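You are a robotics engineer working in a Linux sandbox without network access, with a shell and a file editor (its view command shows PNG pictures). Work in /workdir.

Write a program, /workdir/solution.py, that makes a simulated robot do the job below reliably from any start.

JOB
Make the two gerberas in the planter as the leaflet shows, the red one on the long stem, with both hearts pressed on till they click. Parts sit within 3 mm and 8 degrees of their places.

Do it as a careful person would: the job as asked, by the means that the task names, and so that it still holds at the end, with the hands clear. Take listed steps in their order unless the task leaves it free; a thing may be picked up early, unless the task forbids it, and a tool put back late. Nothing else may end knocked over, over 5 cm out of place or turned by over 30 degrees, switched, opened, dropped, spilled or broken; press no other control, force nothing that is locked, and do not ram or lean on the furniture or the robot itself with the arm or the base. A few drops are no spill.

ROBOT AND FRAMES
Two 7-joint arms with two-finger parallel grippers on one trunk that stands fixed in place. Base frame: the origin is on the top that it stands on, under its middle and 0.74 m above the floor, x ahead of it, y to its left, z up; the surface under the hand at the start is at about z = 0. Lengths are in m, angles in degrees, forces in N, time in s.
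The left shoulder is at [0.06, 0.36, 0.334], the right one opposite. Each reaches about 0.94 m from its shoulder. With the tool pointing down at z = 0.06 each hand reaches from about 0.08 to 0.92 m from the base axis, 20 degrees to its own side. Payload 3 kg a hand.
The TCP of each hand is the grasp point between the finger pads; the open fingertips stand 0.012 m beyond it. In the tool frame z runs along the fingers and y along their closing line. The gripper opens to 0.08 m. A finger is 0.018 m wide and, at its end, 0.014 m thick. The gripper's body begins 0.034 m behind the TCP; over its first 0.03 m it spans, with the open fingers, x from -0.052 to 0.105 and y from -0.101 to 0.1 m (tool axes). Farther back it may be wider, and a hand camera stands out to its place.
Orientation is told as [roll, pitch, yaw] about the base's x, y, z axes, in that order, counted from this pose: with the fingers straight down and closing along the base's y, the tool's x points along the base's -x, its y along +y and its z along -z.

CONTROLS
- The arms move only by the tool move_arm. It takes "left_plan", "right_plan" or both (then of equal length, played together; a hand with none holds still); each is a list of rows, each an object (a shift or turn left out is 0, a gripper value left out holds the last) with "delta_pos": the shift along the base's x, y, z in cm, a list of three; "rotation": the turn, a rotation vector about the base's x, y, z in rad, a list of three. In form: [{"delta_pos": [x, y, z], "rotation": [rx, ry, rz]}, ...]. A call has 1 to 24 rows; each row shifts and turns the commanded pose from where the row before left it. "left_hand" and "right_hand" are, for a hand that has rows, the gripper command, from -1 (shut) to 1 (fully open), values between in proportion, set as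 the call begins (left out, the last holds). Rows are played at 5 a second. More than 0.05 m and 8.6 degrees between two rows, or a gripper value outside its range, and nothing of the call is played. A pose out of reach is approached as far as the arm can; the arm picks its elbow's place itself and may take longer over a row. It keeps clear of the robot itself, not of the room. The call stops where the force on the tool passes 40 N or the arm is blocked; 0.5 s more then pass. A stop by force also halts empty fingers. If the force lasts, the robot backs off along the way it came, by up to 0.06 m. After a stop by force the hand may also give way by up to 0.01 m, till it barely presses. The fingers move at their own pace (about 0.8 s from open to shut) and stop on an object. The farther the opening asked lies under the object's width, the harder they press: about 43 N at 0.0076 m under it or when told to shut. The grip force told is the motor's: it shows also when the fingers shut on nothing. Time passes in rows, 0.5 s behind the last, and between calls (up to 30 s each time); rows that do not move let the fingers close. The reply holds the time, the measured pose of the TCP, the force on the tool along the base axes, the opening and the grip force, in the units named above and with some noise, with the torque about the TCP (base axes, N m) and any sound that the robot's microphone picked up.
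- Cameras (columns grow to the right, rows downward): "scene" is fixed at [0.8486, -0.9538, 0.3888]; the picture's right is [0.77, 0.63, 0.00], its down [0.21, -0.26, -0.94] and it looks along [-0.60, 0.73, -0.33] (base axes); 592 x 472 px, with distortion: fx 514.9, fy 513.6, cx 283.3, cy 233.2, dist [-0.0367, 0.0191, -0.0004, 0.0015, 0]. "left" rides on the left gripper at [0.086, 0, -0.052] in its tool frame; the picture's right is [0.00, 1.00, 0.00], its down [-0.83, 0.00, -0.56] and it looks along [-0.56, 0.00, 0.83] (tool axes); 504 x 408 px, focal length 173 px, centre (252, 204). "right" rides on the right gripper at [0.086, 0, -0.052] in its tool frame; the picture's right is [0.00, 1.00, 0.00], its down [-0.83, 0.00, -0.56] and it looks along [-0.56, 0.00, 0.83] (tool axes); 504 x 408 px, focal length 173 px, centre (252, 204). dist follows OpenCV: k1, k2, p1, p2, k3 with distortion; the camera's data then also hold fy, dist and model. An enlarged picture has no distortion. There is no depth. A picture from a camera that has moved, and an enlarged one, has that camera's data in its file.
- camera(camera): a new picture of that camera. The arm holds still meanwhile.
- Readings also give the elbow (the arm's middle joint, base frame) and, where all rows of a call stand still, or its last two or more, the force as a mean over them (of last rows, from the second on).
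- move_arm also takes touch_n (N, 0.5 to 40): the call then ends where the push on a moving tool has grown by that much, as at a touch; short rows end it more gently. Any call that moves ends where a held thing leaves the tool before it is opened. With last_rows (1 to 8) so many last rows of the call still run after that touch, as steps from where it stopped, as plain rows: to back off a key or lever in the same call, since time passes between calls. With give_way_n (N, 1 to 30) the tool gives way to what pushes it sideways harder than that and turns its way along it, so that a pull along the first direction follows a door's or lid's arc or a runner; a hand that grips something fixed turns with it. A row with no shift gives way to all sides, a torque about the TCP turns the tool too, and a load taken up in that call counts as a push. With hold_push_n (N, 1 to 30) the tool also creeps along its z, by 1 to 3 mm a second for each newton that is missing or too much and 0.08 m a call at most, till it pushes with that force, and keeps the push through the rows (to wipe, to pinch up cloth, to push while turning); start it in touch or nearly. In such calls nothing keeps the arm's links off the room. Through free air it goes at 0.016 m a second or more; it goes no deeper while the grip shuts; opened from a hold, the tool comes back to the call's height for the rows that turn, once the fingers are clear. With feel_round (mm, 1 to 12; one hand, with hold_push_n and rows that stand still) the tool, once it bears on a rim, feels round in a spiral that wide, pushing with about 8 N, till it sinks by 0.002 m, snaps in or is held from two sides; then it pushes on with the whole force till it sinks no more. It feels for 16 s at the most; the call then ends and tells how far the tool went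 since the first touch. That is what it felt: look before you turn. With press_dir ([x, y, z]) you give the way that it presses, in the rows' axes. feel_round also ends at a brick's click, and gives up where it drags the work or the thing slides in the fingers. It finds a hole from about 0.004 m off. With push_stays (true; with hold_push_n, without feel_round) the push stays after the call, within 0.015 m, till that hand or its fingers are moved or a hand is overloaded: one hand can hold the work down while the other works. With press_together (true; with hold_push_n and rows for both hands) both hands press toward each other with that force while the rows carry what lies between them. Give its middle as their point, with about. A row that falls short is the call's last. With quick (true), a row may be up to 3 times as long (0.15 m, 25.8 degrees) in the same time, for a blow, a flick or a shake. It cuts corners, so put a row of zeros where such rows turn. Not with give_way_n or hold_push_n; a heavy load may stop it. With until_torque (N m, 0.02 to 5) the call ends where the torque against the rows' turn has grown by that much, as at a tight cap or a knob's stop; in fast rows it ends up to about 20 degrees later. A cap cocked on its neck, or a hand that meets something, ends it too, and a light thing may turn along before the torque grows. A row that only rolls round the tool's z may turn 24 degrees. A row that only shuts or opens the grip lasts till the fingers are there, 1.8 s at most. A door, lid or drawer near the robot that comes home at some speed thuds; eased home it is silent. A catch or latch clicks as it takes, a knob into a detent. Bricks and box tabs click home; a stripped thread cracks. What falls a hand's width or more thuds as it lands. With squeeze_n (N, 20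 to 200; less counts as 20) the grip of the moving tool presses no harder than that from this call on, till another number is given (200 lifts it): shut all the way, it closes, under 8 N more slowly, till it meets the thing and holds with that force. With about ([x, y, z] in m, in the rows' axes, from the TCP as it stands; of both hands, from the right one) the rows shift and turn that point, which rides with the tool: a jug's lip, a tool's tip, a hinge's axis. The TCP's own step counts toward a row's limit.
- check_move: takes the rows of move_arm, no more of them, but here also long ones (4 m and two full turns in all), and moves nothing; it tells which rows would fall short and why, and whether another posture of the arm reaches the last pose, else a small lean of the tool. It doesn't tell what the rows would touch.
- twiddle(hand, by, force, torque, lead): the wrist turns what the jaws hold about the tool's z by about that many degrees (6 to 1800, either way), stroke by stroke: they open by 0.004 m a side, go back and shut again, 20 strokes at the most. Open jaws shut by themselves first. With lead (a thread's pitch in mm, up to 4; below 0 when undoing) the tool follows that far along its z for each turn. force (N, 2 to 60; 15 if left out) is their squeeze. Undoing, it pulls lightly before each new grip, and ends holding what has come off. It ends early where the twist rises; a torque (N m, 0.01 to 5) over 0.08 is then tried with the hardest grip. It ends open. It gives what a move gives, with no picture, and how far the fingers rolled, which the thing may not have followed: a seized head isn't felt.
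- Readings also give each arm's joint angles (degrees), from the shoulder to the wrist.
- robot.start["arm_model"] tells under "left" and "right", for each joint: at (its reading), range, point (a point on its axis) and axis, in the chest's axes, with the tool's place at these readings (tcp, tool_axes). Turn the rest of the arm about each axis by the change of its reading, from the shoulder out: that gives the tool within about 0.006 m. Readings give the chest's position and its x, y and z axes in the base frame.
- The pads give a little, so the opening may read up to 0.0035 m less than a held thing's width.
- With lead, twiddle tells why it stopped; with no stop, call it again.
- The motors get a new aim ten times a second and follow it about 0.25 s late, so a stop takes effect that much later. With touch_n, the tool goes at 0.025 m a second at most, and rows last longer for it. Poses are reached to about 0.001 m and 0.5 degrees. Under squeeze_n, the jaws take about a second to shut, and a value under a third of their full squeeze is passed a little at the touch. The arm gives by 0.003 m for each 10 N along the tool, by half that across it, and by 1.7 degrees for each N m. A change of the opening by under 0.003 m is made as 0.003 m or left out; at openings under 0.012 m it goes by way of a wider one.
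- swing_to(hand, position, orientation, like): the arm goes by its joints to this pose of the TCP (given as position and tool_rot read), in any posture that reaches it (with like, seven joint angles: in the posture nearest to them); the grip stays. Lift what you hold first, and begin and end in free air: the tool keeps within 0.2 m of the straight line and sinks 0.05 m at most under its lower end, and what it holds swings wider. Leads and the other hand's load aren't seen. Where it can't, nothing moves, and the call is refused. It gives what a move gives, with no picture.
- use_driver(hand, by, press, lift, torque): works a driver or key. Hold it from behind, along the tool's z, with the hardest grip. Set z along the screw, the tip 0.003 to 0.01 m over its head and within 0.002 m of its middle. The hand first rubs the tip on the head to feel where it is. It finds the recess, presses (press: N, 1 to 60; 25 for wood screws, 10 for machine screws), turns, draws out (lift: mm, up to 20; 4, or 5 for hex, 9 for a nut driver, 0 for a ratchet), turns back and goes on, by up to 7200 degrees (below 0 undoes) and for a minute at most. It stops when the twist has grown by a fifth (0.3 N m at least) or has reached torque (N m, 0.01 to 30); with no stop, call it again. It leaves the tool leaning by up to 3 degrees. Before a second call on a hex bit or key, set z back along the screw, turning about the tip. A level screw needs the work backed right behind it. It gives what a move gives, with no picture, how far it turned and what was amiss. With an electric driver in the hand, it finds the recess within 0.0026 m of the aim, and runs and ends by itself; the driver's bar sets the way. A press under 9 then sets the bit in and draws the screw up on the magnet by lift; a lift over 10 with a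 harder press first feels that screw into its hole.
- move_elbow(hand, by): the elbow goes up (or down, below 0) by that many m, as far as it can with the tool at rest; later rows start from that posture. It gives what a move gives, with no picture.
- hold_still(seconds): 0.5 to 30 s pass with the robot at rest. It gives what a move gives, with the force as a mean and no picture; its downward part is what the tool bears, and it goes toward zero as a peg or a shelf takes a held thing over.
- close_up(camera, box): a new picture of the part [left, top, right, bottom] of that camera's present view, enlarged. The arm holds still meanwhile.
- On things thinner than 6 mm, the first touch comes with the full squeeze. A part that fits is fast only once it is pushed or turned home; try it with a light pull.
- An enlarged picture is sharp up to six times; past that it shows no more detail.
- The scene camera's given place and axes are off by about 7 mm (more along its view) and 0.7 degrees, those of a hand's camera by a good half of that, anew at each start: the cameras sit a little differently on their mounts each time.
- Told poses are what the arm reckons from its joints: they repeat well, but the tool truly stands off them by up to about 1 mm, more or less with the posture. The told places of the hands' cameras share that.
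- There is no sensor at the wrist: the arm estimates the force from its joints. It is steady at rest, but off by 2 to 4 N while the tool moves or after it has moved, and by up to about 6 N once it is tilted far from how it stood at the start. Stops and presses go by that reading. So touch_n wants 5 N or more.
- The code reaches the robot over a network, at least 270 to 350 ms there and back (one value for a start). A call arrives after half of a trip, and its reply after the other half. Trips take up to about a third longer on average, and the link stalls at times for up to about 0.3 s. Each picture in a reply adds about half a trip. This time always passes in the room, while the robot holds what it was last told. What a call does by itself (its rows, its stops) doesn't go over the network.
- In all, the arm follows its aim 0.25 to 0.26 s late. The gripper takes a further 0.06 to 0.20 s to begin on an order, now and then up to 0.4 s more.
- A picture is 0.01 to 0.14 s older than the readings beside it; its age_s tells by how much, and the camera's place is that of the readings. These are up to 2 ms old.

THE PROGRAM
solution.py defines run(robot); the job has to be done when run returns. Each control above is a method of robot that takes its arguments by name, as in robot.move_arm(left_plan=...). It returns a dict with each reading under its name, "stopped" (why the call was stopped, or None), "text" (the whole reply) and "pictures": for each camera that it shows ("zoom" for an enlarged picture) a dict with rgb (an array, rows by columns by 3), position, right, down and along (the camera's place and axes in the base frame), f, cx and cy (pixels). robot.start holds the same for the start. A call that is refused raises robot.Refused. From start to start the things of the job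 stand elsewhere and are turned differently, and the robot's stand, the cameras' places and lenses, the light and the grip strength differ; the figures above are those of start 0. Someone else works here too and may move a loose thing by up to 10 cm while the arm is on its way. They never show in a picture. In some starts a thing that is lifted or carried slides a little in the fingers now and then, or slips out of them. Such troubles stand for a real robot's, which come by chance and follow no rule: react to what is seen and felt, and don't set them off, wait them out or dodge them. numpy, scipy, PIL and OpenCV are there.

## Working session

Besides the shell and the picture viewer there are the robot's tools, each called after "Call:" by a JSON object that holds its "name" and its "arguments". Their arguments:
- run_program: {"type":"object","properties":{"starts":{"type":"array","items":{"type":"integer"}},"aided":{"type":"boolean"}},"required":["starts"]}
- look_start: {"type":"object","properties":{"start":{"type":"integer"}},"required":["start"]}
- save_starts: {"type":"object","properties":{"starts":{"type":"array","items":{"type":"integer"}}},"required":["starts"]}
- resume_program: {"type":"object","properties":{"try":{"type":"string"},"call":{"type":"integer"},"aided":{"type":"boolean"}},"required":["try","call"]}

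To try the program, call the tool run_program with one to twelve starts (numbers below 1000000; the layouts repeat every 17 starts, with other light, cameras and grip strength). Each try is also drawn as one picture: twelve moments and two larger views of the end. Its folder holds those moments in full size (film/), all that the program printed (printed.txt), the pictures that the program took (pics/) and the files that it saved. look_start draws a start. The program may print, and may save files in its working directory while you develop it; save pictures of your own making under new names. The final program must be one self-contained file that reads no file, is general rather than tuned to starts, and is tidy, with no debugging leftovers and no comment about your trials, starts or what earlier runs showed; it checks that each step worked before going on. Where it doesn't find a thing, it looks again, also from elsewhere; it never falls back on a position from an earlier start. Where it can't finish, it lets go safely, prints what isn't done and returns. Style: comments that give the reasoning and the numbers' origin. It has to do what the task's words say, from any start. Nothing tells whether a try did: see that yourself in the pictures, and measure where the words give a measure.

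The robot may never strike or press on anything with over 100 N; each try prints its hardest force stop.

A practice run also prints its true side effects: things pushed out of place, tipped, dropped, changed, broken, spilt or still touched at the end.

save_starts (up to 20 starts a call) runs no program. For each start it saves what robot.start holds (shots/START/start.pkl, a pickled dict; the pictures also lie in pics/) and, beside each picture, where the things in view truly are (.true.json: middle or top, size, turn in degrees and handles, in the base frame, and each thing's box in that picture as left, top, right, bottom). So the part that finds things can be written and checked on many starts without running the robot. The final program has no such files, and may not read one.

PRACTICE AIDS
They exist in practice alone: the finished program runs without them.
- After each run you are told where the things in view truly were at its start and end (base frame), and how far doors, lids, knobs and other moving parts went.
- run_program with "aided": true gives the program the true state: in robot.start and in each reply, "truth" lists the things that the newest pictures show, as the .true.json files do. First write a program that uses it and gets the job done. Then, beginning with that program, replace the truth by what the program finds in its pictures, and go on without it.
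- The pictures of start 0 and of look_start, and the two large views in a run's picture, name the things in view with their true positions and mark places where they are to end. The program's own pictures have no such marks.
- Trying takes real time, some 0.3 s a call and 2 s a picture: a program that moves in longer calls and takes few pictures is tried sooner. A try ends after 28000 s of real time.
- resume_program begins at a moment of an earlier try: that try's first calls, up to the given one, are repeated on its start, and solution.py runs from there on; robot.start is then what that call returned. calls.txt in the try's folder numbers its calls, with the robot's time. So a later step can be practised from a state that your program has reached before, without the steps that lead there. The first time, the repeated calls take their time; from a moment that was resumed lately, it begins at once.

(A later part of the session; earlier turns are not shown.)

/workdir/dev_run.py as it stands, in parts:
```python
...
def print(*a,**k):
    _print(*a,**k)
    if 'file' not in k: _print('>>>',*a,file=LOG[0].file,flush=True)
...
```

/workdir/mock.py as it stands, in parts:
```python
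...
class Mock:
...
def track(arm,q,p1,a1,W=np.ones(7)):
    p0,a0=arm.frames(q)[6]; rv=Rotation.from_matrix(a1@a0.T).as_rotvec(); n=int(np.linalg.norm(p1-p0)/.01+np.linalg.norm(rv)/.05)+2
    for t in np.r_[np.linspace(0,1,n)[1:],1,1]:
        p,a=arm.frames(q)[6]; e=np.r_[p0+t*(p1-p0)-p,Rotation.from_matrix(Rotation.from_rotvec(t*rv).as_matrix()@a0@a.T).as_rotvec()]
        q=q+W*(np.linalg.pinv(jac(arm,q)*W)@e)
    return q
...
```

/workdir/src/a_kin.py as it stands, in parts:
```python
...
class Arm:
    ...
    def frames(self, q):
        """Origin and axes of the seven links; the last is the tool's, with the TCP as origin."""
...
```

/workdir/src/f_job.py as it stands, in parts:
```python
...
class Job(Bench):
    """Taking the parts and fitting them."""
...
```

Call:
{"name": "run_program", "arguments": {"starts": [120,121,122,123,124,125]}}

```text
start 120: the program ran to its end; ended at 679 s after 475 calls; force stops 0; side effects: none; picture: runs/033_start120/film.png
truly, at the start (base frame, m): stick planter middle [0.274, -0.184, 0.026], turned 42.0 degrees; long green stem middle [0.368, -0.049, 0.083], turned 45.0 degrees; green sepal ring middle [0.059, -0.176, 0.006], turned -52.0 degrees; large red petal ring middle [0.204, -0.013, 0.006], turned -97.0 degrees; small red petal ring middle [0.525, -0.165, 0.006], turned -43.0 degrees; short green stem middle [0.438, -0.12, 0.066], turned 45.0 degrees; green sepal ring middle [0.316, -0.346, 0.006], turned 84.0 degrees; large yellow petal ring middle [0.508, -0.299, 0.006], turned 127.0 degrees; small yellow petal ring middle [0.199, 0.157, 0.006], turned -64.0 degrees; brown flower heart middle [0.09, -0.057, 0.007], turned -49.0 degrees; brown flower heart middle [0.411, -0.374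, 0.007], turned -77.0 degrees; leaflet middle [0.628, -0.032, 0.133], turned -41.0 degrees; stem block middle [0.403, -0.085, 0.015], turned -45.0 degrees
truly, at the end (base frame, m): stick planter middle [0.274, -0.184, 0.026], turned 42.0 degrees; long green stem middle [0.317, -0.145, 0.103], turned 35.0 degrees; green sepal ring middle [0.23, -0.223, 0.116], turned 2.0 degrees; large red petal ring middle [0.317, -0.145, 0.162], turned -113.0 degrees; small red petal ring middle [0.317, -0.145, 0.173], turned -53.0 degrees; short green stem middle [0.231, -0.223, 0.086], turned 19.0 degrees; green sepal ring middle [0.317, -0.145, 0.151], turned 147.0 degrees; large yellow petal ring middle [0.23, -0.223, 0.127], turned 52.0 degrees; small yellow petal ring middle [0.231, -0.223, 0.138], turned 32.0 degrees; brown flower heart middle [0.09, -0.057, 0.007], turned -49.0 degrees; brown flower heart middle [0.411, -0.374, 0.007], turned -77.0 degrees
the left hand has no room there
the left hand has no room there
the left hand has no room there
the left hand has no room there
the left hand has no room there
the left hand has no room there
the left hand has no room there
the left hand has no room there
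the left hand has no room there
the left hand has no room there
the left hand has no room there
the left hand has no room there
the heart could not be fitted
Not done: the yellow flower lacks its heart; the red flower lacks its heart

start 121: the program ran to its end; ended at 969 s after 600 calls; force stops 0; side effects: none; picture: runs/033_start121/film.png
truly, at the start (base frame, m): stick planter middle [0.337, 0.206, 0.026], turned -145.0 degrees; long green stem middle [0.409, 0.134, 0.083], turned -45.0 degrees; green sepal ring middle [0.48, 0.381, 0.006], turned -70.0 degrees; large red petal ring middle [0.185, 0.287, 0.006], turned 88.0 degrees; small red petal ring middle [0.313, -0.167, 0.006], turned -173.0 degrees; short green stem middle [0.338, 0.063, 0.066], turned -45.0 degrees; green sepal ring middle [0.175, 0.116, 0.006], turned 123.0 degrees; large yellow petal ring middle [0.277, -0.02, 0.006], turned -144.0 degrees; small yellow petal ring middle [0.588, 0.249, 0.006], turned 134.0 degrees; brown flower heart middle [0.443, 0.073, 0.007], turned 144.0 degrees; brown flower heart middle [0.105, 0.062, 0.007], turned 60.0 degrees; leaflet middle [0.582, -0.028, 0.133], turned -135.0 degrees; stem block middle [0.373, 0.099, 0.015], turned -135.0 degrees
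truly, at the end (base frame, m): stick planter middle [0.337, 0.206, 0.026], turned -145.0 degrees; long green stem middle [0.385, 0.24, 0.103], turned -38.0 degrees; green sepal ring middle [0.386, 0.241, 0.151], turned -78.0 degrees; large red petal ring middle [0.386, 0.241, 0.162], turned 105.0 degrees; small red petal ring middle [0.387, 0.241, 0.173], turned -124.0 degrees; short green stem middle [0.29, 0.172, 0.086], turned -19.0 degrees; green sepal ring middle [0.29, 0.172, 0.116], turned 119.0 degrees; large yellow petal ring middle [0.29, 0.172, 0.127], turned -83.0 degrees; small yellow petal ring middle [0.29, 0.172, 0.138], turned 43.0 degrees; brown flower heart middle [0.387, 0.241, 0.186], turned 136.0 degrees; brown flower heart middle [0.29, 0.172, 0.151], turned -9.0 degrees
the right hand has no room there
the heart has moved
the heart is not between the fingers as it should be
the heart has moved
the heart has moved
Both gerberas are made.

start 122: the program ran to its end; ended at 728 s after 428 calls; force stops 0; side effects: none; picture: runs/033_start122/film.png
truly, at the start (base frame, m): stick planter middle [0.22, -0.165, 0.026], turned 72.0 degrees; long green stem middle [0.338, -0.055, 0.083], turned 48.0 degrees; green sepal ring middle [0.011, -0.188, 0.006], turned 35.0 degrees; large red petal ring middle [0.31, 0.158, 0.006], turned 151.0 degrees; small red petal ring middle [0.466, -0.285, 0.006], turned 140.0 degrees; short green stem middle [0.412, -0.122, 0.066], turned 48.0 degrees; green sepal ring middle [0.456, -0.504, 0.006], turned -61.0 degrees; large yellow petal ring middle [0.541, -0.173, 0.006], turned -54.0 degrees; small yellow petal ring middle [0.077, 0.116, 0.006], turned 34.0 degrees; brown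 flower heart middle [0.449, -0.012, 0.007], turned 17.0 degrees; brown flower heart middle [0.385, -0.268, 0.007], turned 94.0 degrees; leaflet middle [0.606, 0.029, 0.133], turned -42.0 degrees; stem block middle [0.375, -0.089, 0.015], turned -42.0 degrees
truly, at the end (base frame, m): stick planter middle [0.22, -0.165, 0.026], turned 72.0 degrees; long green stem middle [0.238, -0.11, 0.103], turned 48.0 degrees; green sepal ring middle [0.238, -0.109, 0.151], turned 84.0 degrees; large red petal ring middle [0.238, -0.11, 0.162], turned 106.0 degrees; small red petal ring middle [0.238, -0.109, 0.173], turned -145.0 degrees; short green stem middle [0.203, -0.22, 0.086], turned 133.0 degrees; green sepal ring middle [0.203, -0.22, 0.116], turned 19.0 degrees; large yellow petal ring middle [0.203, -0.22, 0.127], turned 26.0 degrees; small yellow petal ring middle [0.203, -0.22, 0.138], turned 43.0 degrees; brown flower heart middle [0.238, -0.109, 0.186], turned -9.0 degrees; brown flower heart middle [0.203, -0.22, 0.151], turned -106.0 degrees
no free way for the right arm
no free way for the right arm
the right hand has no room there
Both gerberas are made.

start 123: the program ran to its end; ended at 796 s after 485 calls; force stops 0; side effects: none; picture: runs/033_start123/film.png
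truly, at the start (base frame, m): stick planter middle [0.273, 0.178, 0.026], turned -128.0 degrees; long green stem middle [0.433, 0.125, 0.083], turned -46.0 degrees; green sepal ring middle [0.343, 0.392, 0.006], turned -34.0 degrees; large red petal ring middle [0.532, 0.303, 0.006], turned -162.0 degrees; small red petal ring middle [0.202, -0.219, 0.006], turned -152.0 degrees; short green stem middle [0.36, 0.056, 0.066], turned -46.0 degrees; green sepal ring middle [0.127, 0.067, 0.006], turned -36.0 degrees; large yellow petal ring middle [0.285, -0.032, 0.006], turned -46.0 degrees; small yellow petal ring middle [0.652, 0.422, 0.006], turned -52.0 degrees; brown flower heart middle [0.404, 0.257, 0.007], turned -96.0 degrees; brown flower heart middle [0.152, 0.208, 0.007], turned -57.0 degrees; leaflet middle [0.586, 0.01, 0.133], turned -131.0 degrees; stem block middle [0.397, 0.091, 0.015], turned -136.0 degrees
truly, at the end (base frame, m): stick planter middle [0.273, 0.178, 0.026], turned -128.0 degrees; long green stem middle [0.308, 0.223, 0.103], turned -32.0 degrees; green sepal ring middle [0.237, 0.132, 0.116], turned -132.0 degrees; large red petal ring middle [0.308, 0.223, 0.162], turned 128.0 degrees; small red petal ring middle [0.308, 0.223, 0.173], turned -157.0 degrees; short green stem middle [0.237, 0.132, 0.086], turned -40.0 degrees; green sepal ring middle [0.308, 0.223, 0.151], turned -85.0 degrees; large yellow petal ring middle [0.237, 0.132, 0.127], turned -36.0 degrees; small yellow petal ring middle [0.237, 0.132, 0.138], turned -122.0 degrees; brown flower heart middle [0.308, 0.223, 0.186], turned -127.0 degrees; brown flower heart middle [0.237, 0.132, 0.151], turned -31.0 degrees
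the sepal ring has slipped out of the fingers
the sepal ring is not on its seat
Both gerberas are made.

start 124: the program ran to its end; ended at 1104 s after 674 calls; force stops 1, the hardest at 40 N; side effects: none; picture: runs/033_start124/film.png
truly, at the start (base frame, m): stick planter middle [0.238, -0.271, 0.026], turned 91.0 degrees; long green stem middle [0.349, -0.09, 0.083], turned 23.0 degrees; green sepal ring middle [0.063, -0.226, 0.006], turned -173.0 degrees; large red petal ring middle [0.225, -0.024, 0.006], turned 129.0 degrees; small red petal ring middle [0.489, -0.402, 0.006], turned -55.0 degrees; short green stem middle [0.388, -0.182, 0.066], turned 23.0 degrees; green sepal ring middle [0.344, -0.386, 0.006], turned 138.0 degrees; large yellow petal ring middle [0.61, -0.256, 0.006], turned -123.0 degrees; small yellow petal ring middle [0.29, 0.22, 0.006], turned -169.0 degrees; brown flower heart middle [0.085, 0.016, 0.007], turned -164.0 degrees; brown flower heart middle [0.477, -0.206, 0.007], turned 111.0 degrees; leaflet middle [0.596, 0.008, 0.133], turned -45.0 degrees; stem block middle [0.368, -0.136, 0.015], turned -67.0 degrees
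truly, at the end (base frame, m): stick planter middle [0.238, -0.271, 0.026], turned 91.0 degrees; long green stem middle [0.237, -0.213, 0.103], turned 7.0 degrees; green sepal ring middle [0.237, -0.213, 0.151], turned -74.0 degrees; large red petal ring middle [0.237, -0.213, 0.162], turned 137.0 degrees; small red petal ring middle [0.237, -0.213, 0.173], turned -30.0 degrees; short green stem middle [0.239, -0.329, 0.086], turned 98.0 degrees; green sepal ring middle [0.239, -0.329, 0.116], turned 77.0 degrees; large yellow petal ring middle [0.239, -0.329, 0.127], turned 41.0 degrees; small yellow petal ring middle [0.239, -0.329, 0.138], turned 81.0 degrees; brown flower heart middle [0.237, -0.213, 0.186], turned 127.0 degrees; brown flower heart middle [0.239, -0.329, 0.151], turned 51.0 degrees
the left hand did not get there: out of reach
the sepal ring is not between the fingers as it should be
the left hand did not get there: out of reach
the left arm's swing was stopped: stopped (left hand): the force on the tool passed its limit at 40 N (the readings are from after the stop); the commanded pose is now the measured one
the large yellow ring is not between the fingers as it should be
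the small yellow ring has moved
Both gerberas are made.

start 125: the program ran to its end; ended at 839 s after 513 calls; force stops 0; side effects: none; picture: runs/033_start125/film.png
truly, at the start (base frame, m): stick planter middle [0.178, 0.099, 0.026], turned -9.0 degrees; long green stem middle [0.379, 0.311, 0.083], turned 17.0 degrees; green sepal ring middle [0.431, 0.079, 0.006], turned 108.0 degrees; large red petal ring middle [0.344, 0.482, 0.006], turned 13.0 degrees; small red petal ring middle [0.353, -0.175, 0.006], turned -68.0 degrees; short green stem middle [0.408, 0.215, 0.066], turned 17.0 degrees; green sepal ring middle [0.245, -0.044, 0.006], turned -161.0 degrees; large yellow petal ring middle [0.405, -0.017, 0.006], turned -175.0 degrees; small yellow petal ring middle [0.272, 0.214, 0.006], turned 127.0 degrees; brown flower heart middle [0.119, 0.228, 0.007], turned -49.0 degrees; brown flower heart middle [0.199, -0.25, 0.007], turned 85.0 degrees; leaflet middle [0.664, 0.119, 0.133], turned -91.0 degrees; pen pot middle [0.69, -0.398, 0.049], turned -76.0 degrees; stem block middle [0.393, 0.263, 0.015], turned -73.0 degrees
truly, at the end (base frame, m): stick planter middle [0.178, 0.099, 0.026], turned -9.0 degrees; green sepal ring middle [0.121, 0.108, 0.151], turned 139.0 degrees; large red petal ring middle [0.121, 0.108, 0.162], turned -82.0 degrees; small red petal ring middle [0.121, 0.108, 0.173], turned -45.0 degrees; green sepal ring middle [0.235, 0.09, 0.116], turned -146.0 degrees; large yellow petal ring middle [0.235, 0.09, 0.127], turned -163.0 degrees; small yellow petal ring middle [0.235, 0.09, 0.138], turned 137.0 degrees; brown flower heart middle [0.235, 0.09, 0.151], turned 44.0 degrees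; brown flower heart middle [0.121, 0.108, 0.186], turned 20.0 degrees
the right hand did not get there: out of reach
the right hand has no room there
the large yellow ring has slipped out of the fingers
Both gerberas are made.
```

```bash
cd /workdir && for n in 120 121 122 123 124 125; do python3 lg.py runs/033_start$n; echo; done
```

```text
033_start120: 62 short stem; ok; 98 long stem; ok; 131 sepal; ok; 169 sepal; ok; 201 large yellow; ok; 231 large red; ok; 261 small yellow; ok; 288 small red; ok; 315 heart; 329 the left hand has no room there; 329 heart; 342 the left hand has no room there; 342 heart; 355 the left hand has no room there; 355 heart; 368 the left hand has no room there; 368 heart; 381 the left hand has no room there; 381 heart; 394 the left hand has no room there; 394 heart; 407 the left hand has no room there; 407 heart; 420 the left hand has no room there; 420 heart; 433 the left hand has no room there; 433 heart; 446 the left hand has no room there; 446 heart; 459 the left hand has no room there; 459 heart; 472 the left hand has no room there; 472 the heart could not be fitted; 475 Not done: the yellow flower lacks its heart; the red flower lacks its heart

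033_start121: 58 short stem; ok; 90 long stem; ok; 126 sepal; ok; 156 sepal; ok; 191 large yellow; ok; 220 PICK large red [0.187 0.288 0.011] r w0.017 p-0.18 F t0; 233 the right hand has no room there; 233 PICK large red [0.187 0.288 0.011] r w0.006 p0.68 F t0; 258 large red; ok; 287 small yellow; ok; 321 small red; ok; 356 heart; 366 the heart has moved; S2.00; 394 heart; 407 the heart is not between the fingers as it should be; S2.03; 436 heart; ok; snap; 475 heart; 484 the heart has moved; S1.99; 513 heart; 528 the heart has moved; S2.11; 556 heart; ok; snap; 600 Both gerberas are made.

033_start122: 58 short stem; ok; 98 long stem; ok; 130 sepal; ok; 163 sepal; 167 no free way for the right arm; 167 the right hand has no room there; 167 PICK sepal [ 0.012 -0.189 0.011] l w0.016 p0.00 F t0; 195 sepal; ok; 224 large yellow; ok; 261 large red; ok; 293 small yellow; ok; 325 small red; ok; 356 heart; ok; snap; 395 heart; ok; snap; 428 Both gerberas are made.

033_start123: 57 short stem; ok; 92 long stem; ok; 125 sepal; ok; 174 sepal; 192 the sepal ring SLIPPED; 197 the sepal ring is not on its seat; S1.81; 228 sepal; ok; 259 large yellow; ok; 288 large red; ok; 321 small yellow; ok; 353 small red; ok; 386 heart; ok; snap; 421 PICK heart [0.404 0.256 0.014] r w0.017 p-0.35 F t0; 441 heart; ok; snap; 480 Both gerberas are made.

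033_start124: 60 short stem; ok; 99 long stem; ok; 133 sepal; ok; 170 PICK sepal [ 0.064 -0.225 0.011] l w0.016 p-0.35 F t0; 191 the left hand did not get there: out of reach; S1.87; 232 PICK sepal [ 0.062 -0.226 0.011] l w0.011 p0.68 F t0; 257 sepal; 270 the sepal ring is not between the fingers as it should be; S1.79; 301 sepal; ok; 329 large yellow; 348 the left hand did not get there: out of reach; 353 the left arm's swing was stopped: stopped (left hand): the force on the tool passed its limit at 40 N (the readings are from after; 362 the large yellow ring is not between the fingers as it should be; 371 large yellow; ok; 398 large red; ok; 430 PICK small yellow [0.291 0.222 0.011] r w0.017 p-0.35 F t0; 444 the small yellow ring has moved; S2.21; 475 PICK small yellow [0.29 0.22 0.011] r w0.017 p-0.35 F t0; 493 small yellow; ok; 535 small red; ok; 573 heart; ok; snap', 'stops so far': '1,; 611 PICK heart [0.086 0.017 0.014] l w-0.001 p0.50 F t0; 635 heart; ok; snap', 'stops so far': '1,; 673 Both gerberas are made.

033_start125: 60 PICK heart [0.117 0.227 0.014] r w0.005 p0.25 F t0; 70 the right hand did not get there: out of reach; S2.23; 104 PICK heart [0.118 0.228 0.014] r w0.002 p0.00 F t0; 111 the right hand has no room there; 111 PICK heart [0.118 0.228 0.014] r w-0.002 p-0.35 F t0; 133 short stem; ok; 169 long stem; ok; 204 sepal; ok; 241 sepal; ok; 268 large yellow; 283 the large yellow ring SLIPPED; S1.98; 312 large yellow; ok; 342 large red; ok; 371 small yellow; ok; 405 small red; ok; 439 heart; ok; snap; 472 heart; ok; snap; 513 Both gerberas are made.
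```

```bash
cd /workdir && python3 lg.py runs/033_start120 315 345 q | cut -c1-330; grep -m3 "fall short" runs/033_start120/log.txt | cut -c1-700; grep PICK runs/033_start120/log.txt | tail -3
```

```text
315 close_up left look_at<sits<place #102  
   sight 0.60 [ 1.6 -2.6  0. ] sits
   sight 0.71 [ 1.6 -2.5  0. ] sits
PICK heart [ 0.411 -0.376  0.014] left worth 0.018 pitch 0.25 True tilt 0
316 left grip<pick<pick t=510.8 [0.3138,-0.1418,0.2729] [0.2,0.0,5.0] F[-1.8,-0.3,-0.3] w=0.0418 q=[61,6,2,120,0,54,68]  
317 swing_to left swing<follow<travel t=513.0 [0.3416,-0.3078,0.2133] [-1.1,3.0,15.1] F[-0.5,-0.1,0.3] w=0.0418 q=[54,39,16,81,-8,60,86] dq=0.4  
318 swing_to left swing<follow<travel t=515.1 [0.43,-0.3599,0.1137] [-0.2,14.3,40.0] F[-0.7,0.0,0.1] w=0.0418 q=[48,71,28,44,-14,66,103] dq=2.1  
319 check_move left can_go<approach<pick  {'left hand would fall short': 'row 4 (row 4: the arm is stretched; short by 0.015 m and 0.0 degrees; no clear posture reaches the last pose from here; it doe
320 swing_to left swing<follow<travel t=516.6 [0.4302,-0.3596,0.1135] [-0.2,14.3,40.0] F[-0.8,0.1,-0.5] w=0.0418 q=[48,71,28,44,-14,66,103] dq=2.0  
321 check_move left can_go<approach<pick  {'left hand would fall short': 'row 4 (row 4: the arm is stretched; short by 0.015 m and 0.0 degrees; no clear posture reaches the last pose from here; it doe
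322 swing_to left swing<follow<travel t=518.1 [0.4301,-0.3596,0.1135] [-0.2,14.3,40.0] F[-0.8,0.1,-0.4] w=0.0418 q=[48,71,28,44,-14,66,103] dq=2.0  
323 check_move left can_go<approach<pick  {'left hand would fall short': 'row 4 (row 4: the arm is stretched; short by 0.015 m and 0.0 degrees; no clear posture reaches the last pose from here; it doe
324 swing_to left swing<follow<travel t=519.7 [0.4301,-0.3596,0.1135] [-0.2,14.3,40.0] F[-0.8,0.2,-0.5] w=0.0418 q=[48,71,28,44,-14,66,103] dq=2.0  
325 check_move left can_go<approach<pick  {'left hand would fall short': 'row 4, 5 (row 4: the arm is stretched; short by 0.015 m and 0.0 degrees; no clear posture reaches the last pose from here; it 
326 swing_to left swing<follow<travel t=521.2 [0.4301,-0.3596,0.1135] [-0.2,14.3,40.0] F[-0.8,0.2,-0.4] w=0.0418 q=[48,71,28,44,-14,66,103] dq=2.0  
327 check_move left can_go<approach<pick  {'left hand would fall short': 'row 4, 5 (row 4: the arm is stretched; short by 0.015 m and 0.0 degrees; no clear posture reaches the last pose from here; it 
328 swing_to left swing<follow<travel t=522.6 [0.4301,-0.3596,0.1135] [-0.2,14.3,40.0] F[-0.8,0.2,-0.4] w=0.0418 q=[48,71,28,44,-14,66,103] dq=2.0  
329 check_move left can_go<approach<pick  {'left hand would fall short': 'row 4, 5 (row 4: the arm is stretched; short by 0.015 m and 0.0 degrees; no clear posture reaches the last pose from here; it 
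>>> the left hand has no room there
PICK heart [ 0.411 -0.376  0.014] left worth 0.018 pitch 0.25 True tilt 0
330 left grip<pick<pick t=527.6 [0.4302,-0.3595,0.1135] [-0.2,14.3,40.0] F[-0.8,0.1,-0.4] w=0.0418 q=[48,71,28,44,-14,66,103]  
331 swing_to left swing<follow<travel t=528.8 [0.4301,-0.3596,0.1135] [-0.2,14.3,40.0] F[-0.8,0.1,-0.5] w=0.0418 q=[48,71,28,44,-14,66,103] dq=2.0  
332 check_move left can_go<approach<pick  {'left hand would fall short': 'row 4, 5 (row 4: the arm is stretched; short by 0.015 m and 0.0 degrees; no clear posture reaches the last pose from here; it 
333 swing_to left swing<follow<travel t=530.2 [0.4301,-0.3595,0.1135] [-0.2,14.3,40.0] F[-0.7,0.1,-0.5] w=0.0418 q=[48,71,28,44,-14,66,103] dq=2.0  
334 check_move left can_go<approach<pick  {'left hand would fall short': 'row 4, 5 (row 4: the arm is stretched; short by 0.015 m and 0.0 degrees; no clear posture reaches the last pose from here; it 
335 swing_to left swing<follow<travel t=531.7 [0.4301,-0.3596,0.1135] [-0.2,14.3,40.0] F[-0.7,0.1,-0.4] w=0.0418 q=[48,71,28,44,-14,66,103] dq=2.0  
336 check_move left can_go<approach<pick  {'left hand would fall short': 'row 4, 5 (row 4: the arm is stretched; short by 0.015 m and 0.0 degrees; no clear posture reaches the last pose from here; it 
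337 swing_to left swing<follow<travel t=533.2 [0.4301,-0.3596,0.1135] [-0.2,14.3,40.0] F[-0.8,0.1,-0.5] w=0.0418 q=[48,71,28,44,-14,66,103] dq=2.0  
338 check_move left can_go<approach<pick  {'left hand would fall short': 'row 4, 5 (row 4: the arm is stretched; short by 0.015 m and 0.0 degrees; no clear posture reaches the last pose from here; it 
339 swing_to left swing<follow<travel t=534.7 [0.4301,-0.3596,0.1135] [-0.2,14.3,40.0] F[-0.7,0.1,-0.5] w=0.0418 q=[48,71,28,44,-14,66,103] dq=2.0  
340 check_move left can_go<approach<pick  {'left hand would fall short': 'row 4, 5 (row 4: the arm is stretched; short by 0.015 m and 0.0 degrees; no clear posture reaches the last pose from here; it 
341 swing_to left swing<follow<travel t=536.3 [0.4301,-0.3596,0.1135] [-0.2,14.3,40.0] F[-0.8,0.1,-0.4] w=0.0418 q=[48,71,28,44,-14,66,103] dq=2.0  
342 check_move left can_go<approach<pick  {'left hand would fall short': 'row 4, 5 (row 4: the arm is stretched; short by 0.015 m and 0.0 degrees; no clear posture reaches the last pose from here; it 
>>> the left hand has no room there
PICK heart [ 0.411 -0.376  0.014] left worth 0.018 pitch 0.25 True tilt 0
343 left grip<pick<pick t=541.2 [0.4301,-0.3596,0.1135] [-0.2,14.3,40.0] F[-0.7,0.1,-0.5] w=0.0418 q=[48,71,28,44,-14,66,103]  
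344 swing_to left swing<follow<travel t=542.4 [0.4301,-0.3596,0.1135] [-0.2,14.3,40.0] F[-0.7,0.0,-0.4] w=0.0418 q=[48,71,28,44,-14,66,103] dq=2.0  
345 check_move left can_go<approach<pick  {'left hand would fall short': 'row 4, 5 (row 4: the arm is stretched; short by 0.015 m and 0.0 degrees; no clear posture reaches the last pose from here; it 
319 658s check_move left can_go<approach<pick  {'left hand would fall short': 'row 4 (row 4: the arm is stretched; short by 0.015 m and 0.0 degrees; no clear posture reaches the last pose from here; it does with the tool turned by [-22.0, -19.0, 7.0] degrees about the base axes)'}
321 659s check_move left can_go<approach<pick  {'left hand would fall short': 'row 4 (row 4: the arm is stretched; short by 0.015 m and 0.0 degrees; no clear posture reaches the last pose from here; it does with the tool turned by [-22.0, -19.0, 7.0] degrees about the base axes)'}
323 660s check_move left can_go<approach<pick  {'left hand would fall short': 'row 4 (row 4: the arm is stretched; short by 0.015 m and 0.0 degrees; no clear posture reaches the last pose from here; it does with the tool turned by [-22.0, -19.0, 7.0] degrees about the base axes)'}
PICK heart [ 0.411 -0.376  0.014] left worth 0.018 pitch 0.25 True tilt 0
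PICK heart [ 0.411 -0.376  0.014] left worth 0.018 pitch 0.25 True tilt 0
PICK heart [ 0.411 -0.376  0.014] left worth 0.018 pitch 0.25 True tilt 0
```

```bash
cd /workdir && ls shots | tr '\n' ' ' && cat > w9.py <<'EOF'
from mock import *
j=Job(Mock(1)); h=j.hands[0]; a=h.arm
print(np.degrees(a.low),np.degrees(a.high))
q=np.radians([48,71,28,44,-14,66,103])*a.sign
p,R=a.frames(q)[6]; print(p)
for k in range(4):
    sh=R[:,2]*[.04,.03,.03,0][k]
    q,room=a.track(q,sh); print(np.degrees(q).round(1),room,a.frames(q)[6][0].round(4), np.linalg.norm(a.frames(q)[4][0]-a.shoulder))
print(np.hypot(a.upper,a.crank)+np.hypot(a.fore,a.crank))
EOF
python3 w9.py; grep -h "stretched" runs/*/log.txt | cut -c1-200 | sed 's/^[0-9]* [0-9]*s//' | sort | uniq -c | sort -rn | head
```

```text
0 1 10 11 12 13 14 15 16 2 3 4 5 6 7 8 9 [-164.  -99. -164.    6. -164.  -33. -119.] [164.  99. 164. 174. 164. 179. 209.]
[ 0.42855367 -0.35885585  0.10710887]
[ -50.3   76.7  -27.3   38.7   14.3   65.2 -102.6] 0.27925268031909267 [ 0.4213 -0.3649  0.0682] 0.7154524428281772
[ -53.3   83.6  -26.7   29.2   14.1   67.  -101.7] 0.26941014830350496 [ 0.4155 -0.3687  0.0391] 0.7191711739260576
[ -52.2   82.5  -26.5   36.    14.3   61.6 -102.3] 0.26941014830350496 [ 0.4053 -0.3668  0.0114] 0.7170034359198256
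[ -52.2   82.5  -26.5   36.    14.3   61.6 -102.3] 0.287845203229546 [ 0.4053 -0.3668  0.0114] 0.7170034359198256
0.7193349574409952
     65  check_move left can_go<approach<pick  {'left hand would fall short': 'row 4, 5 (row 4: the arm is stretched; short by 0.015 m and 0.0 degrees; no clear posture reaches the last pose from here
      7  check_move left can_go<approach<pick  {'left hand would fall short': 'row 4 (row 4: the arm is stretched; short by 0.015 m and 0.0 degrees; no clear posture reaches the last pose from here; i
      1  move_arm left go<settle<pick t=537.4 [0.3442,-0.3845,0.0186] [-0.3,13.9,20.0] F[-0.6,0.4,-0.1] w=0.0332 q=[61,84,18,29,-4,69,84]  {'left hand out of reach, approached as far as the arm can': 
      1  move_arm left go<settle<pick t=248.5 [0.3435,-0.3844,0.0188] [-0.1,14.3,20.2] F[-0.2,-0.1,-0.7] w=0.0332 q=[60,85,22,28,-9,70,86]  {'left hand out of reach, approached as far as the arm can':
      1  move_arm left go<settle<pick t=246.3 [0.3444,-0.3836,0.0188] [-0.1,14.3,20.2] F[0.0,-0.7,-0.7] w=0.0332 q=[60,87,23,24,-9,72,85]  {'left hand out of reach, approached as far as the arm can': 
```

```bash
cd /workdir && python3 lg.py runs/033_start124 170 200 q | cut -c1-260; echo ...; grep -h "out of reach\|fall short" runs/033_start124/log.txt | sed 's/.*{//' | cut -c1-400
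```

```text
170 close_up left look_at<sits<place #65  
   sight 0.49 [ 0.7 -0.1  0. ] sits
   sight 0.68 [ 0.7 -0.1  0. ] sits
PICK sepal ring [ 0.064 -0.225  0.011] left worth 0.016 pitch -0.35 False tilt 0
171 left grip<pick<pick t=283.9 [0.2389,-0.3291,0.2185] [0.1,14.4,-40.0] F[0.1,-1.3,-0.9] w=0.0316 q=[43,57,53,65,-32,86,49]  
172 swing_to left swing<follow<travel t=287.2 [0.3167,-0.219,0.3176] [11.6,4.2,-26.2] F[-0.8,-2.0,-1.4] w=0.0316 q=[46,25,26,88,-16,82,49] dq=0.3  
173 swing_to left swing<follow<travel t=289.3 [0.3938,-0.0381,0.4497] [0.0,0.0,-0.6] F[0.3,0.0,-0.6] w=0.0316 q=[43,-8,6,110,1,78,49] dq=6.6  
174 swing_to left swing<follow<travel t=293.0 [0.1096,-0.1599,0.235] [-0.1,-19.8,-124.9] F[0.4,-0.1,0.6] w=0.0316 q=[37,-2,46,140,30,30,-66] dq=10.0  
175 swing_to left swing<follow<travel t=294.8 [0.096,-0.1795,0.1699] [0.0,-19.9,-125.0] F[0.1,-0.9,-0.7] w=0.0316 q=[25,18,57,139,-4,16,-42] dq=0.5  
176 swing_to left swing<follow<travel t=296.3 [0.0841,-0.1963,0.1132] [0.1,-20.0,-125.1] F[-0.1,-0.6,-0.4] w=0.0316 q=[42,26,40,136,-13,10,-35] dq=0.7  
177 check_move left can_go<approach<pick  {'left hand would fall short': "row 4 (row 4: the arm would meet the robot's body; short by 0.011 m and 0.0 degrees; no clear posture reaches the last pose fr
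178 swing_to left swing<follow<travel t=297.9 [0.084,-0.1963,0.1133] [0.2,-20.0,-125.1] F[-0.1,-0.6,-0.5] w=0.0316 q=[42,26,40,136,-13,10,-35] dq=0.7  
179 check_move left can_go<approach<pick  {'left hand would fall short': "row 4 (row 4: the arm would meet the robot's body; short by 0.011 m and 0.0 degrees; no clear posture reaches the last pose fr
180 swing_to left swing<follow<travel t=300.1 [0.0958,-0.1805,0.1697] [0.1,-20.0,-125.0] F[-0.3,-0.9,-0.4] w=0.0316 q=[25,18,57,139,-4,16,-42] dq=0.7  
181 swing_to left swing<follow<travel t=302.4 [0.089,-0.1884,0.1234] [8.8,-17.4,-115.6] F[-1.1,-1.2,0.1] w=0.0316 q=[46,23,34,135,-54,10,14] dq=0.7  
182 swing_to left swing<follow<travel t=304.6 [0.0545,-0.1914,0.1127] [0.0,-20.2,-75.1] F[-0.1,-0.5,-2.8] w=0.0316 q=[64,22,21,134,-60,12,65] dq=0.8  
183 check_move left can_go<approach<pick  {'left hand would fall short': "row 5 (row 5: the arm would meet the robot's body; short by 0.008 m and 0.0 degrees; no clear posture reaches the last pose fr
184 swing_to left swing<follow<travel t=307.0 [0.0668,-0.1902,0.1137] [0.0,-20.3,-95.2] F[0.0,-0.5,-1.1] w=0.0316 q=[61,22,22,137,-40,4,24] dq=0.4  
186 close_up left look_at<measure<pick #66  
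   sight 0.72 [-2.5 -1.9  0. ] measure
187 left go<pick<pick t=311.5 [0.0623,-0.2155,0.0467] [-0.1,-20.1,-95.0] F[1.1,-0.2,0.2] w=0.0316 q=[75,34,7,128,-46,-1,32]  
188 left go<pick<pick t=313.1 [0.0624,-0.2228,0.028] [-0.1,-20.1,-95.0] F[0.1,-0.3,-0.3] w=0.0316 q=[77,37,5,126,-47,-3,33]  {'left hand out of reach, approached as far as the arm can': "row 1 (row 1:
189 left go<pick<pick t=314.1 [0.0624,-0.2227,0.0271] [-0.1,-20.1,-95.0] F[0.3,-0.3,-0.1] w=0.0316 q=[77,37,5,125,-47,-3,33]  {'left hand out of reach, approached as far as the arm can': "row 1 (row 1
190 left grip<pick<pick t=315.2 [0.0624,-0.2227,0.0272] [-0.1,-20.2,-95.0] F[0.3,-0.2,0.0] w=0.0316 q=[77,37,5,125,-47,-3,33]  
191 left go<pick<pick t=316.8 [0.0654,-0.1884,0.1213] [0.2,-19.7,-95.1] F[0.2,-0.1,-0.7] w=0.0316 q=[59,20,24,138,-38,6,23]  
>>> the left hand did not get there: out of reach
192 swing_to left swing<follow<withdraw t=319.0 [0.3945,-0.0379,0.3002] [-0.3,0.0,-27.2] F[0.0,-0.5,-0.1] w=0.0316 q=[44,-3,6,127,1,56,22] dq=5.8  
193 swing_to left swing<follow<take_stock t=321.0 [0.4245,-0.0065,0.5558] [0.0,-0.3,-33.5] F[-0.2,-0.4,-0.5] w=0.0316 q=[41,-6,4,92,0,93,11] dq=1.6  
194 swing_to left swing<follow<take_stock t=323.0 [0.3328,0.1297,0.7674] [0.1,0.0,-40.0] F[-0.9,-1.6,-1.4] w=0.0316 q=[38,-8,2,57,0,131,0] dq=2.6  
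195 swing_to right swing<follow<take_stock t=324.9 [0.3322,-0.1303,0.7669] [0.1,-0.1,40.2] F[-0.2,0.1,-0.3] w=0.0799 q=[39,-9,1,58,0,131,0] dq=1.5  
...
'left hand out of reach, approached as far as the arm can': 'row 1 (row 1: the arm is stretched; short by 0.005 m and 0.0 degrees)'}
'left hand out of reach, approached as far as the arm can': 'row 1 (row 1: the arm is stretched; short by 0.004 m and 0.0 degrees)'}
'left hand would fall short': "row 4 (row 4: the arm would meet the robot's body; short by 0.011 m and 0.0 degrees; no clear posture reaches the last pose from here; it does with the tool turned by [-8.0, -12.0, 5.0] degrees about the base axes)"}
'left hand would fall short': "row 4 (row 4: the arm would meet the robot's body; short by 0.011 m and 0.0 degrees; no clear posture reaches the last pose from here; it does with the tool turned by [-8.0, -12.0, 5.0] degrees about the base axes)"}
'left hand would fall short': "row 5 (row 5: the arm would meet the robot's body; short by 0.008 m and 0.0 degrees; no clear posture reaches the last pose from here; it does with the tool turned by [-4.0, 14.0, -5.0] degrees about the base axes)"}
'left hand out of reach, approached as far as the arm can': "row 1 (row 1: the arm would meet the robot's body; short by 0.01 m and 0.0 degrees)"}
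'left hand out of reach, approached as far as the arm can': "row 1 (row 1: the arm would meet the robot's body; short by 0.008 m and 0.0 degrees)"}
>>> the left hand did not get there: out of reach
'left hand out of reach, approached as far as the arm can': 'row 3 (row 3: joint 4 at its end (1 is at the shoulder); short by 0.017 m and 0.0 degrees)'}
'left hand out of reach, approached as far as the arm can': 'row 1 (row 1: joint 4 at its end (1 is at the shoulder); short by 0.011 m and 0.0 degrees)'}
>>> the left hand did not get there: out of reach
```

```bash
cd /workdir && python3 lg.py runs/033_start124 257 272 q | cut -c1-220; echo ...;  python3 lg.py runs/033_start124 329 375 q | cut -c1-240
```

```text
257 left go<lay_down<set_aside t=442.5 [0.3811,-0.3183,0.0991] [0.0,39.1,55.1] F[-0.3,-0.4,-1.0] w=0.0332 q=[30,56,38,89,13,30,94]  
PICK sepal ring [ 0.378 -0.322  0.011] left worth 0.020 pitch 0.00 True tilt 0
258 left grip<pick<pick t=444.0 [0.3812,-0.3186,0.0992] [-0.1,39.1,55.0] F[0.3,-0.5,-0.6] w=0.0332 q=[30,56,38,89,13,30,94]  
259 swing_to left swing<follow<travel t=446.7 [0.5413,-0.2557,0.0732] [-16.3,-6.5,-13.3] F[0.3,-1.8,-0.3] w=0.0332 q=[44,55,10,78,3,33,31] dq=0.3  
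260 swing_to left swing<follow<travel t=450.5 [0.3777,-0.3215,0.1163] [-0.2,-0.1,-150.0] F[0.0,0.2,-1.0] w=0.0332 q=[65,52,0,72,0,57,-85] dq=0.5  
262 close_up left look_at<measure<pick #89  
   sight 0.76 [1.  0.5 0. ] measure
264 left go<measure<pick t=455.8 [0.3254,-0.3525,0.0569] [-0.2,-0.2,-149.9] F[-0.3,-0.5,-0.8] w=0.0332 q=[69,59,1,67,0,54,-80]  
265 close_up left look_at<measure<pick #90  
   sight 0.69 [ 0.  -0.2  0. ] measure
266 left go<pick<pick t=459.7 [0.3794,-0.3206,0.0472] [0.4,0.3,-149.9] F[-0.6,-1.0,-1.1] w=0.0332 q=[65,58,-1,71,0,51,-85]  
267 left go<pick<pick t=461.7 [0.3788,-0.3213,0.0161] [0.3,0.3,-149.9] F[-0.4,-1.2,-0.4] w=0.0332 q=[65,62,0,69,0,49,-85]  
268 close_up left look_at<sighted<close_in_sight #91  
   sight 0.09 [ 5.   9.4 -0. ] sighted
269 left grip<pick<pick t=463.2 [0.3788,-0.3212,0.0162] [0.3,0.3,-149.9] F[-0.4,-1.1,-0.4] w=0.0332 q=[65,62,0,69,0,49,-85]  
270 left go<pick<pick t=464.8 [0.3787,-0.3215,0.1162] [0.3,0.3,-149.8] F[-0.9,-1.5,-1.1] w=0.0332 q=[65,51,0,72,-1,56,-84]  
>>> the sepal ring is not between the fingers as it should be
271 swing_to left swing<follow<take_stock t=468.1 [0.4193,-0.2034,0.3159] [0.2,-0.1,-99.9] F[0.6,-1.0,-2.2] w=0.0332 q=[57,22,1,91,0,67,-42] dq=0.3  
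272 swing_to left swing<follow<take_stock t=470.1 [0.3944,-0.0386,0.4505] [0.1,-0.1,-49.8] F[-0.1,-1.9,-0.7] w=0.0332 q=[54,-8,-4,110,-1,78,1] dq=3.9  
...
329 close_up left look_at<sits<place #117  
   sight 0.52 [-0.7  0.2  0. ] sits
   sight 0.68 [-0.6  0.2  0. ] sits
PICK large yellow ring [ 0.611 -0.255  0.011] left worth 0.018 pitch 0.25 True tilt 0
330 left grip<pick<pick t=556.4 [0.2362,-0.2116,0.2525] [0.1,-0.1,-144.8] F[0.5,-0.6,0.8] w=0.0313 q=[73,13,0,114,0,53,-72]  
331 swing_to left swing<follow<travel t=558.3 [0.4372,-0.2604,0.1903] [2.8,3.1,-155.0] F[0.5,-1.1,-0.6] w=0.0313 q=[67,38,-10,85,4,54,-98] dq=2.9  
332 swing_to left swing<follow<travel t=560.1 [0.586,-0.2567,0.1158] [0.0,14.4,-175.1] F[-0.3,-0.7,-0.6] w=0.0313 q=[64,64,-22,57,9,55,-125] dq=3.8  
334 close_up left look_at<measure<pick #118  
   sight 0.84 [-1.5 -1.1  0. ] measure
336 left go<measure<pick t=564.5 [0.5655,-0.2597,0.0586] [0.0,14.5,-175.1] F[0.7,-0.5,-2.3] w=0.0313 q=[65,66,-21,60,8,49,-123]  
337 close_up left look_at<measure<pick #119  
   sight 0.80 [0.3 0.3 0. ] measure
338 left go<pick<pick t=567.4 [0.6015,-0.2561,0.0479] [0.1,14.4,-175.1] F[-0.8,-1.4,-2.5] w=0.0313 q=[60,75,-20,45,8,54,-124]  
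339 left go<pick<pick t=569.5 [0.6083,-0.2555,0.0185] [0.1,14.0,-175.0] F[-0.3,-1.1,-0.8] w=0.0313 q=[56,86,-19,28,8,60,-123]  
340 left go<settle<pick t=570.7 [0.609,-0.2553,0.0194] [0.1,14.0,-174.9] F[-0.8,-1.6,-1.5] w=0.0313 q=[56,86,-19,28,8,60,-123]  
341 left go<settle<pick t=571.7 [0.609,-0.2553,0.0193] [0.1,14.0,-175.0] F[-0.8,-1.6,-1.5] w=0.0313 q=[56,86,-19,28,8,60,-123]  
342 left go<settle<pick t=572.9 [0.6089,-0.2553,0.0193] [0.1,14.0,-175.0] F[-0.8,-1.6,-1.5] w=0.0313 q=[56,86,-19,28,8,60,-123]  
343 left go<settle<pick t=574.1 [0.6083,-0.2557,0.0183] [0.2,14.0,-174.9] F[-0.3,-0.2,-1.2] w=0.0313 q=[55,88,-19,24,8,61,-123]  
344 close_up left look_at<sighted<close_in_sight #120  
   sight 0.93 [ 0.8  0.6 -0. ] sighted
345 left grip<close_in_sight<pick t=576.0 [0.6083,-0.2558,0.0184] [0.2,14.0,-175.0] F[-0.2,-0.3,-1.3] w=0.0178 q=[55,88,-19,24,8,61,-123]  
346 close_up left look_at<sighted<close_in_sight #121  
   sight 0.83 [ 0.9  0.3 -0. ] sighted
347 left go<pick<pick t=577.9 [0.5966,-0.2596,0.0748] [-0.1,14.0,-175.0] F[0.5,-1.2,-1.4] w=0.0178 q=[53,93,-19,6,7,74,-122]  {'left hand out of reach, approached as far as the arm can': 'row 3 (row 3
348 left go<pick<pick t=579.0 [0.5947,-0.2606,0.0842] [-0.5,13.8,-175.1] F[0.5,-0.7,-0.3] w=0.0178 q=[53,92,-19,6,7,76,-122]  {'left hand out of reach, approached as far as the arm can': 'row 1 (row 1
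>>> the left hand did not get there: out of reach
349 swing_to right swing<follow<rest t=581.1 [0.4108,-0.2994,0.7669] [0.1,-0.1,9.9] F[-1.1,0.9,-0.9] w=0.0799 q=[11,-9,-1,58,0,131,0] dq=1.4  
REFUSED swing_to it found no way there; nothing moved left [ 0.696 -0.225  0.262] [  48.   72.   10.   24.  -52.   71. -158.]
351 left trace<swing<follow t=587.5 [0.6957,-0.2251,0.262] [-37.7,22.9,133.6] F[-0.7,-1.6,-0.5] w=0.0178 q=[57,74,-30,23,-11,68,-164]  
352 swing_to left swing<follow<travel t=589.6 [0.6457,-0.1458,0.0398] [-17.7,-5.9,130.3] F[0.1,-1.3,-0.9] w=0.0178 q=[41,71,8,49,-28,68,-174] dq=0.7  
353 swing_to left swing<follow<travel t=591.4 [0.5708,-0.1716,0.0188] [-7.6,-5.9,118.3] F[-1.1,-1.1,-0.5] w=0.0173 q=[32,65,25,67,-37,60,-177] dq=20.9 stopped (left hand): the force on the tool passed
>>> the left arm's swing was stopped: stopped (left hand): the force on the tool passed its limit at 40 N (the readings are from after the stop)
354 swing_to left swing<follow<travel t=595.3 [0.4093,-0.3128,0.1356] [-6.3,1.8,-138.1] F[0.8,-1.7,-0.3] w=0.0173 q=[40,67,46,55,-42,79,-61] dq=2.7  {'stops so far': '1, the hardest at 40 N'}
355 swing_to left swing<follow<travel t=599.0 [0.2785,-0.3522,0.2596] [-0.1,14.1,-30.3] F[-0.4,-1.1,-1.1] w=0.0173 q=[47,68,66,42,-46,99,56] dq=6.1  {'stops so far': '1, the hardest at 40 N'}
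357 close_up left look_at<measure<thread #122  
   sight 0.81 [ 0.  -0.3  0. ] measure
359 left go<measure<thread t=603.7 [0.2862,-0.3563,0.1986] [0.0,14.1,-29.8] F[0.4,-1.3,-1.1] w=0.0173 q=[46,72,63,46,-47,93,56]  {'stops so far': '1, the hardest at 40 N'}
360 close_up left look_at<measure<thread #123  
   sight 0.80 [-0.  0.  0.] measure
361 left go<thread<place t=606.1 [0.239,-0.3313,0.1995] [0.3,13.9,-30.1] F[-0.1,-2.1,-0.4] w=0.0173 q=[36,67,69,67,-48,87,65]  {'stops so far': '1, the hardest at 40 N'}
362 close_up left look_at<sighted<remeasure #124  
   sight 0.22 [ 0.4 -0.6  0. ] sighted
>>> the large yellow ring is not between the fingers as it should be
363 swing_to left swing<follow<travel t=608.5 [0.2384,-0.3323,0.2598] [0.2,13.9,-30.1] F[0.0,-2.9,0.4] w=0.0173 q=[38,62,68,63,-43,92,63] dq=3.2  {'stops so far': '1, the hardest at 40 N'}
364 swing_to left swing<follow<travel t=610.3 [0.4485,-0.2956,0.1802] [-3.9,19.1,-8.5] F[-0.3,-1.6,-0.6] w=0.0173 q=[38,68,43,43,-22,86,56] dq=1.7  {'stops so far': '1, the hardest at 40 N'}
365 swing_to left swing<follow<travel t=612.3 [0.3792,-0.3233,0.098] [0.0,13.9,-35.0] F[1.4,-0.7,0.0] w=0.0173 q=[59,68,11,43,-3,81,30] dq=1.3  {'stops so far': '1, the hardest at 40 N'}
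367 left go<lay_down<set_aside t=616.3 [0.3782,-0.3232,0.0294] [0.0,13.9,-35.0] F[-0.3,-0.5,0.4] w=0.0173 q=[60,77,10,37,-4,78,29]  {'stops so far': '1, the hardest at 40 N'}
368 left push<lay_down<set_aside t=618.8 [0.379,-0.3237,0.0189] [0.0,13.9,-34.9] F[0.5,-0.8,1.2] w=0.017 q=[60,80,10,33,-4,80,29] stopped in row 8 (left hand): touch
369 left go<lay_down<set_aside t=619.8 [0.379,-0.3238,0.0189] [0.0,13.9,-34.9] F[0.7,-1.2,0.8] w=0.017 q=[60,80,10,33,-4,80,29]  {'stops so far': '1, the hardest at 40 N'}
370 left grip<let_go<lay_down t=621.0 [0.3785,-0.3233,0.0186] [0.0,13.9,-35.0] F[1.2,-2.6,-0.1] w=0.0332 q=[60,79,10,34,-4,79,29]  {'stops so far': '1, the hardest at 40 N'}
371 left go<lay_down<set_aside t=622.4 [0.3794,-0.3232,0.0979] [0.0,13.9,-34.9] F[0.4,-0.2,-1.0] w=0.0332 q=[59,68,11,44,-3,81,30]  {'stops so far': '1, the hardest at 40 N'}
PICK large yellow ring [ 0.378 -0.323  0.011] left worth 0.020 pitch 0.00 True tilt 0
372 left grip<pick<pick t=623.9 [0.3796,-0.3231,0.0982] [0.0,13.9,-35.0] F[1.0,-0.8,0.0] w=0.0332 q=[59,68,11,44,-3,81,30]  {'stops so far': '1, the hardest at 40 N'}
373 swing_to left swing<follow<travel t=627.8 [0.3784,-0.3233,0.1167] [-0.1,-0.2,-150.0] F[0.6,-0.6,-0.5] w=0.0332 q=[66,52,-1,71,1,57,-86] dq=0.9  {'stops so far': '1, the hardest at 40 N'}
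375 close_up left look_at<measure<pick #125  
   sight 0.85 [-0.9  0.7  0. ] measure
```

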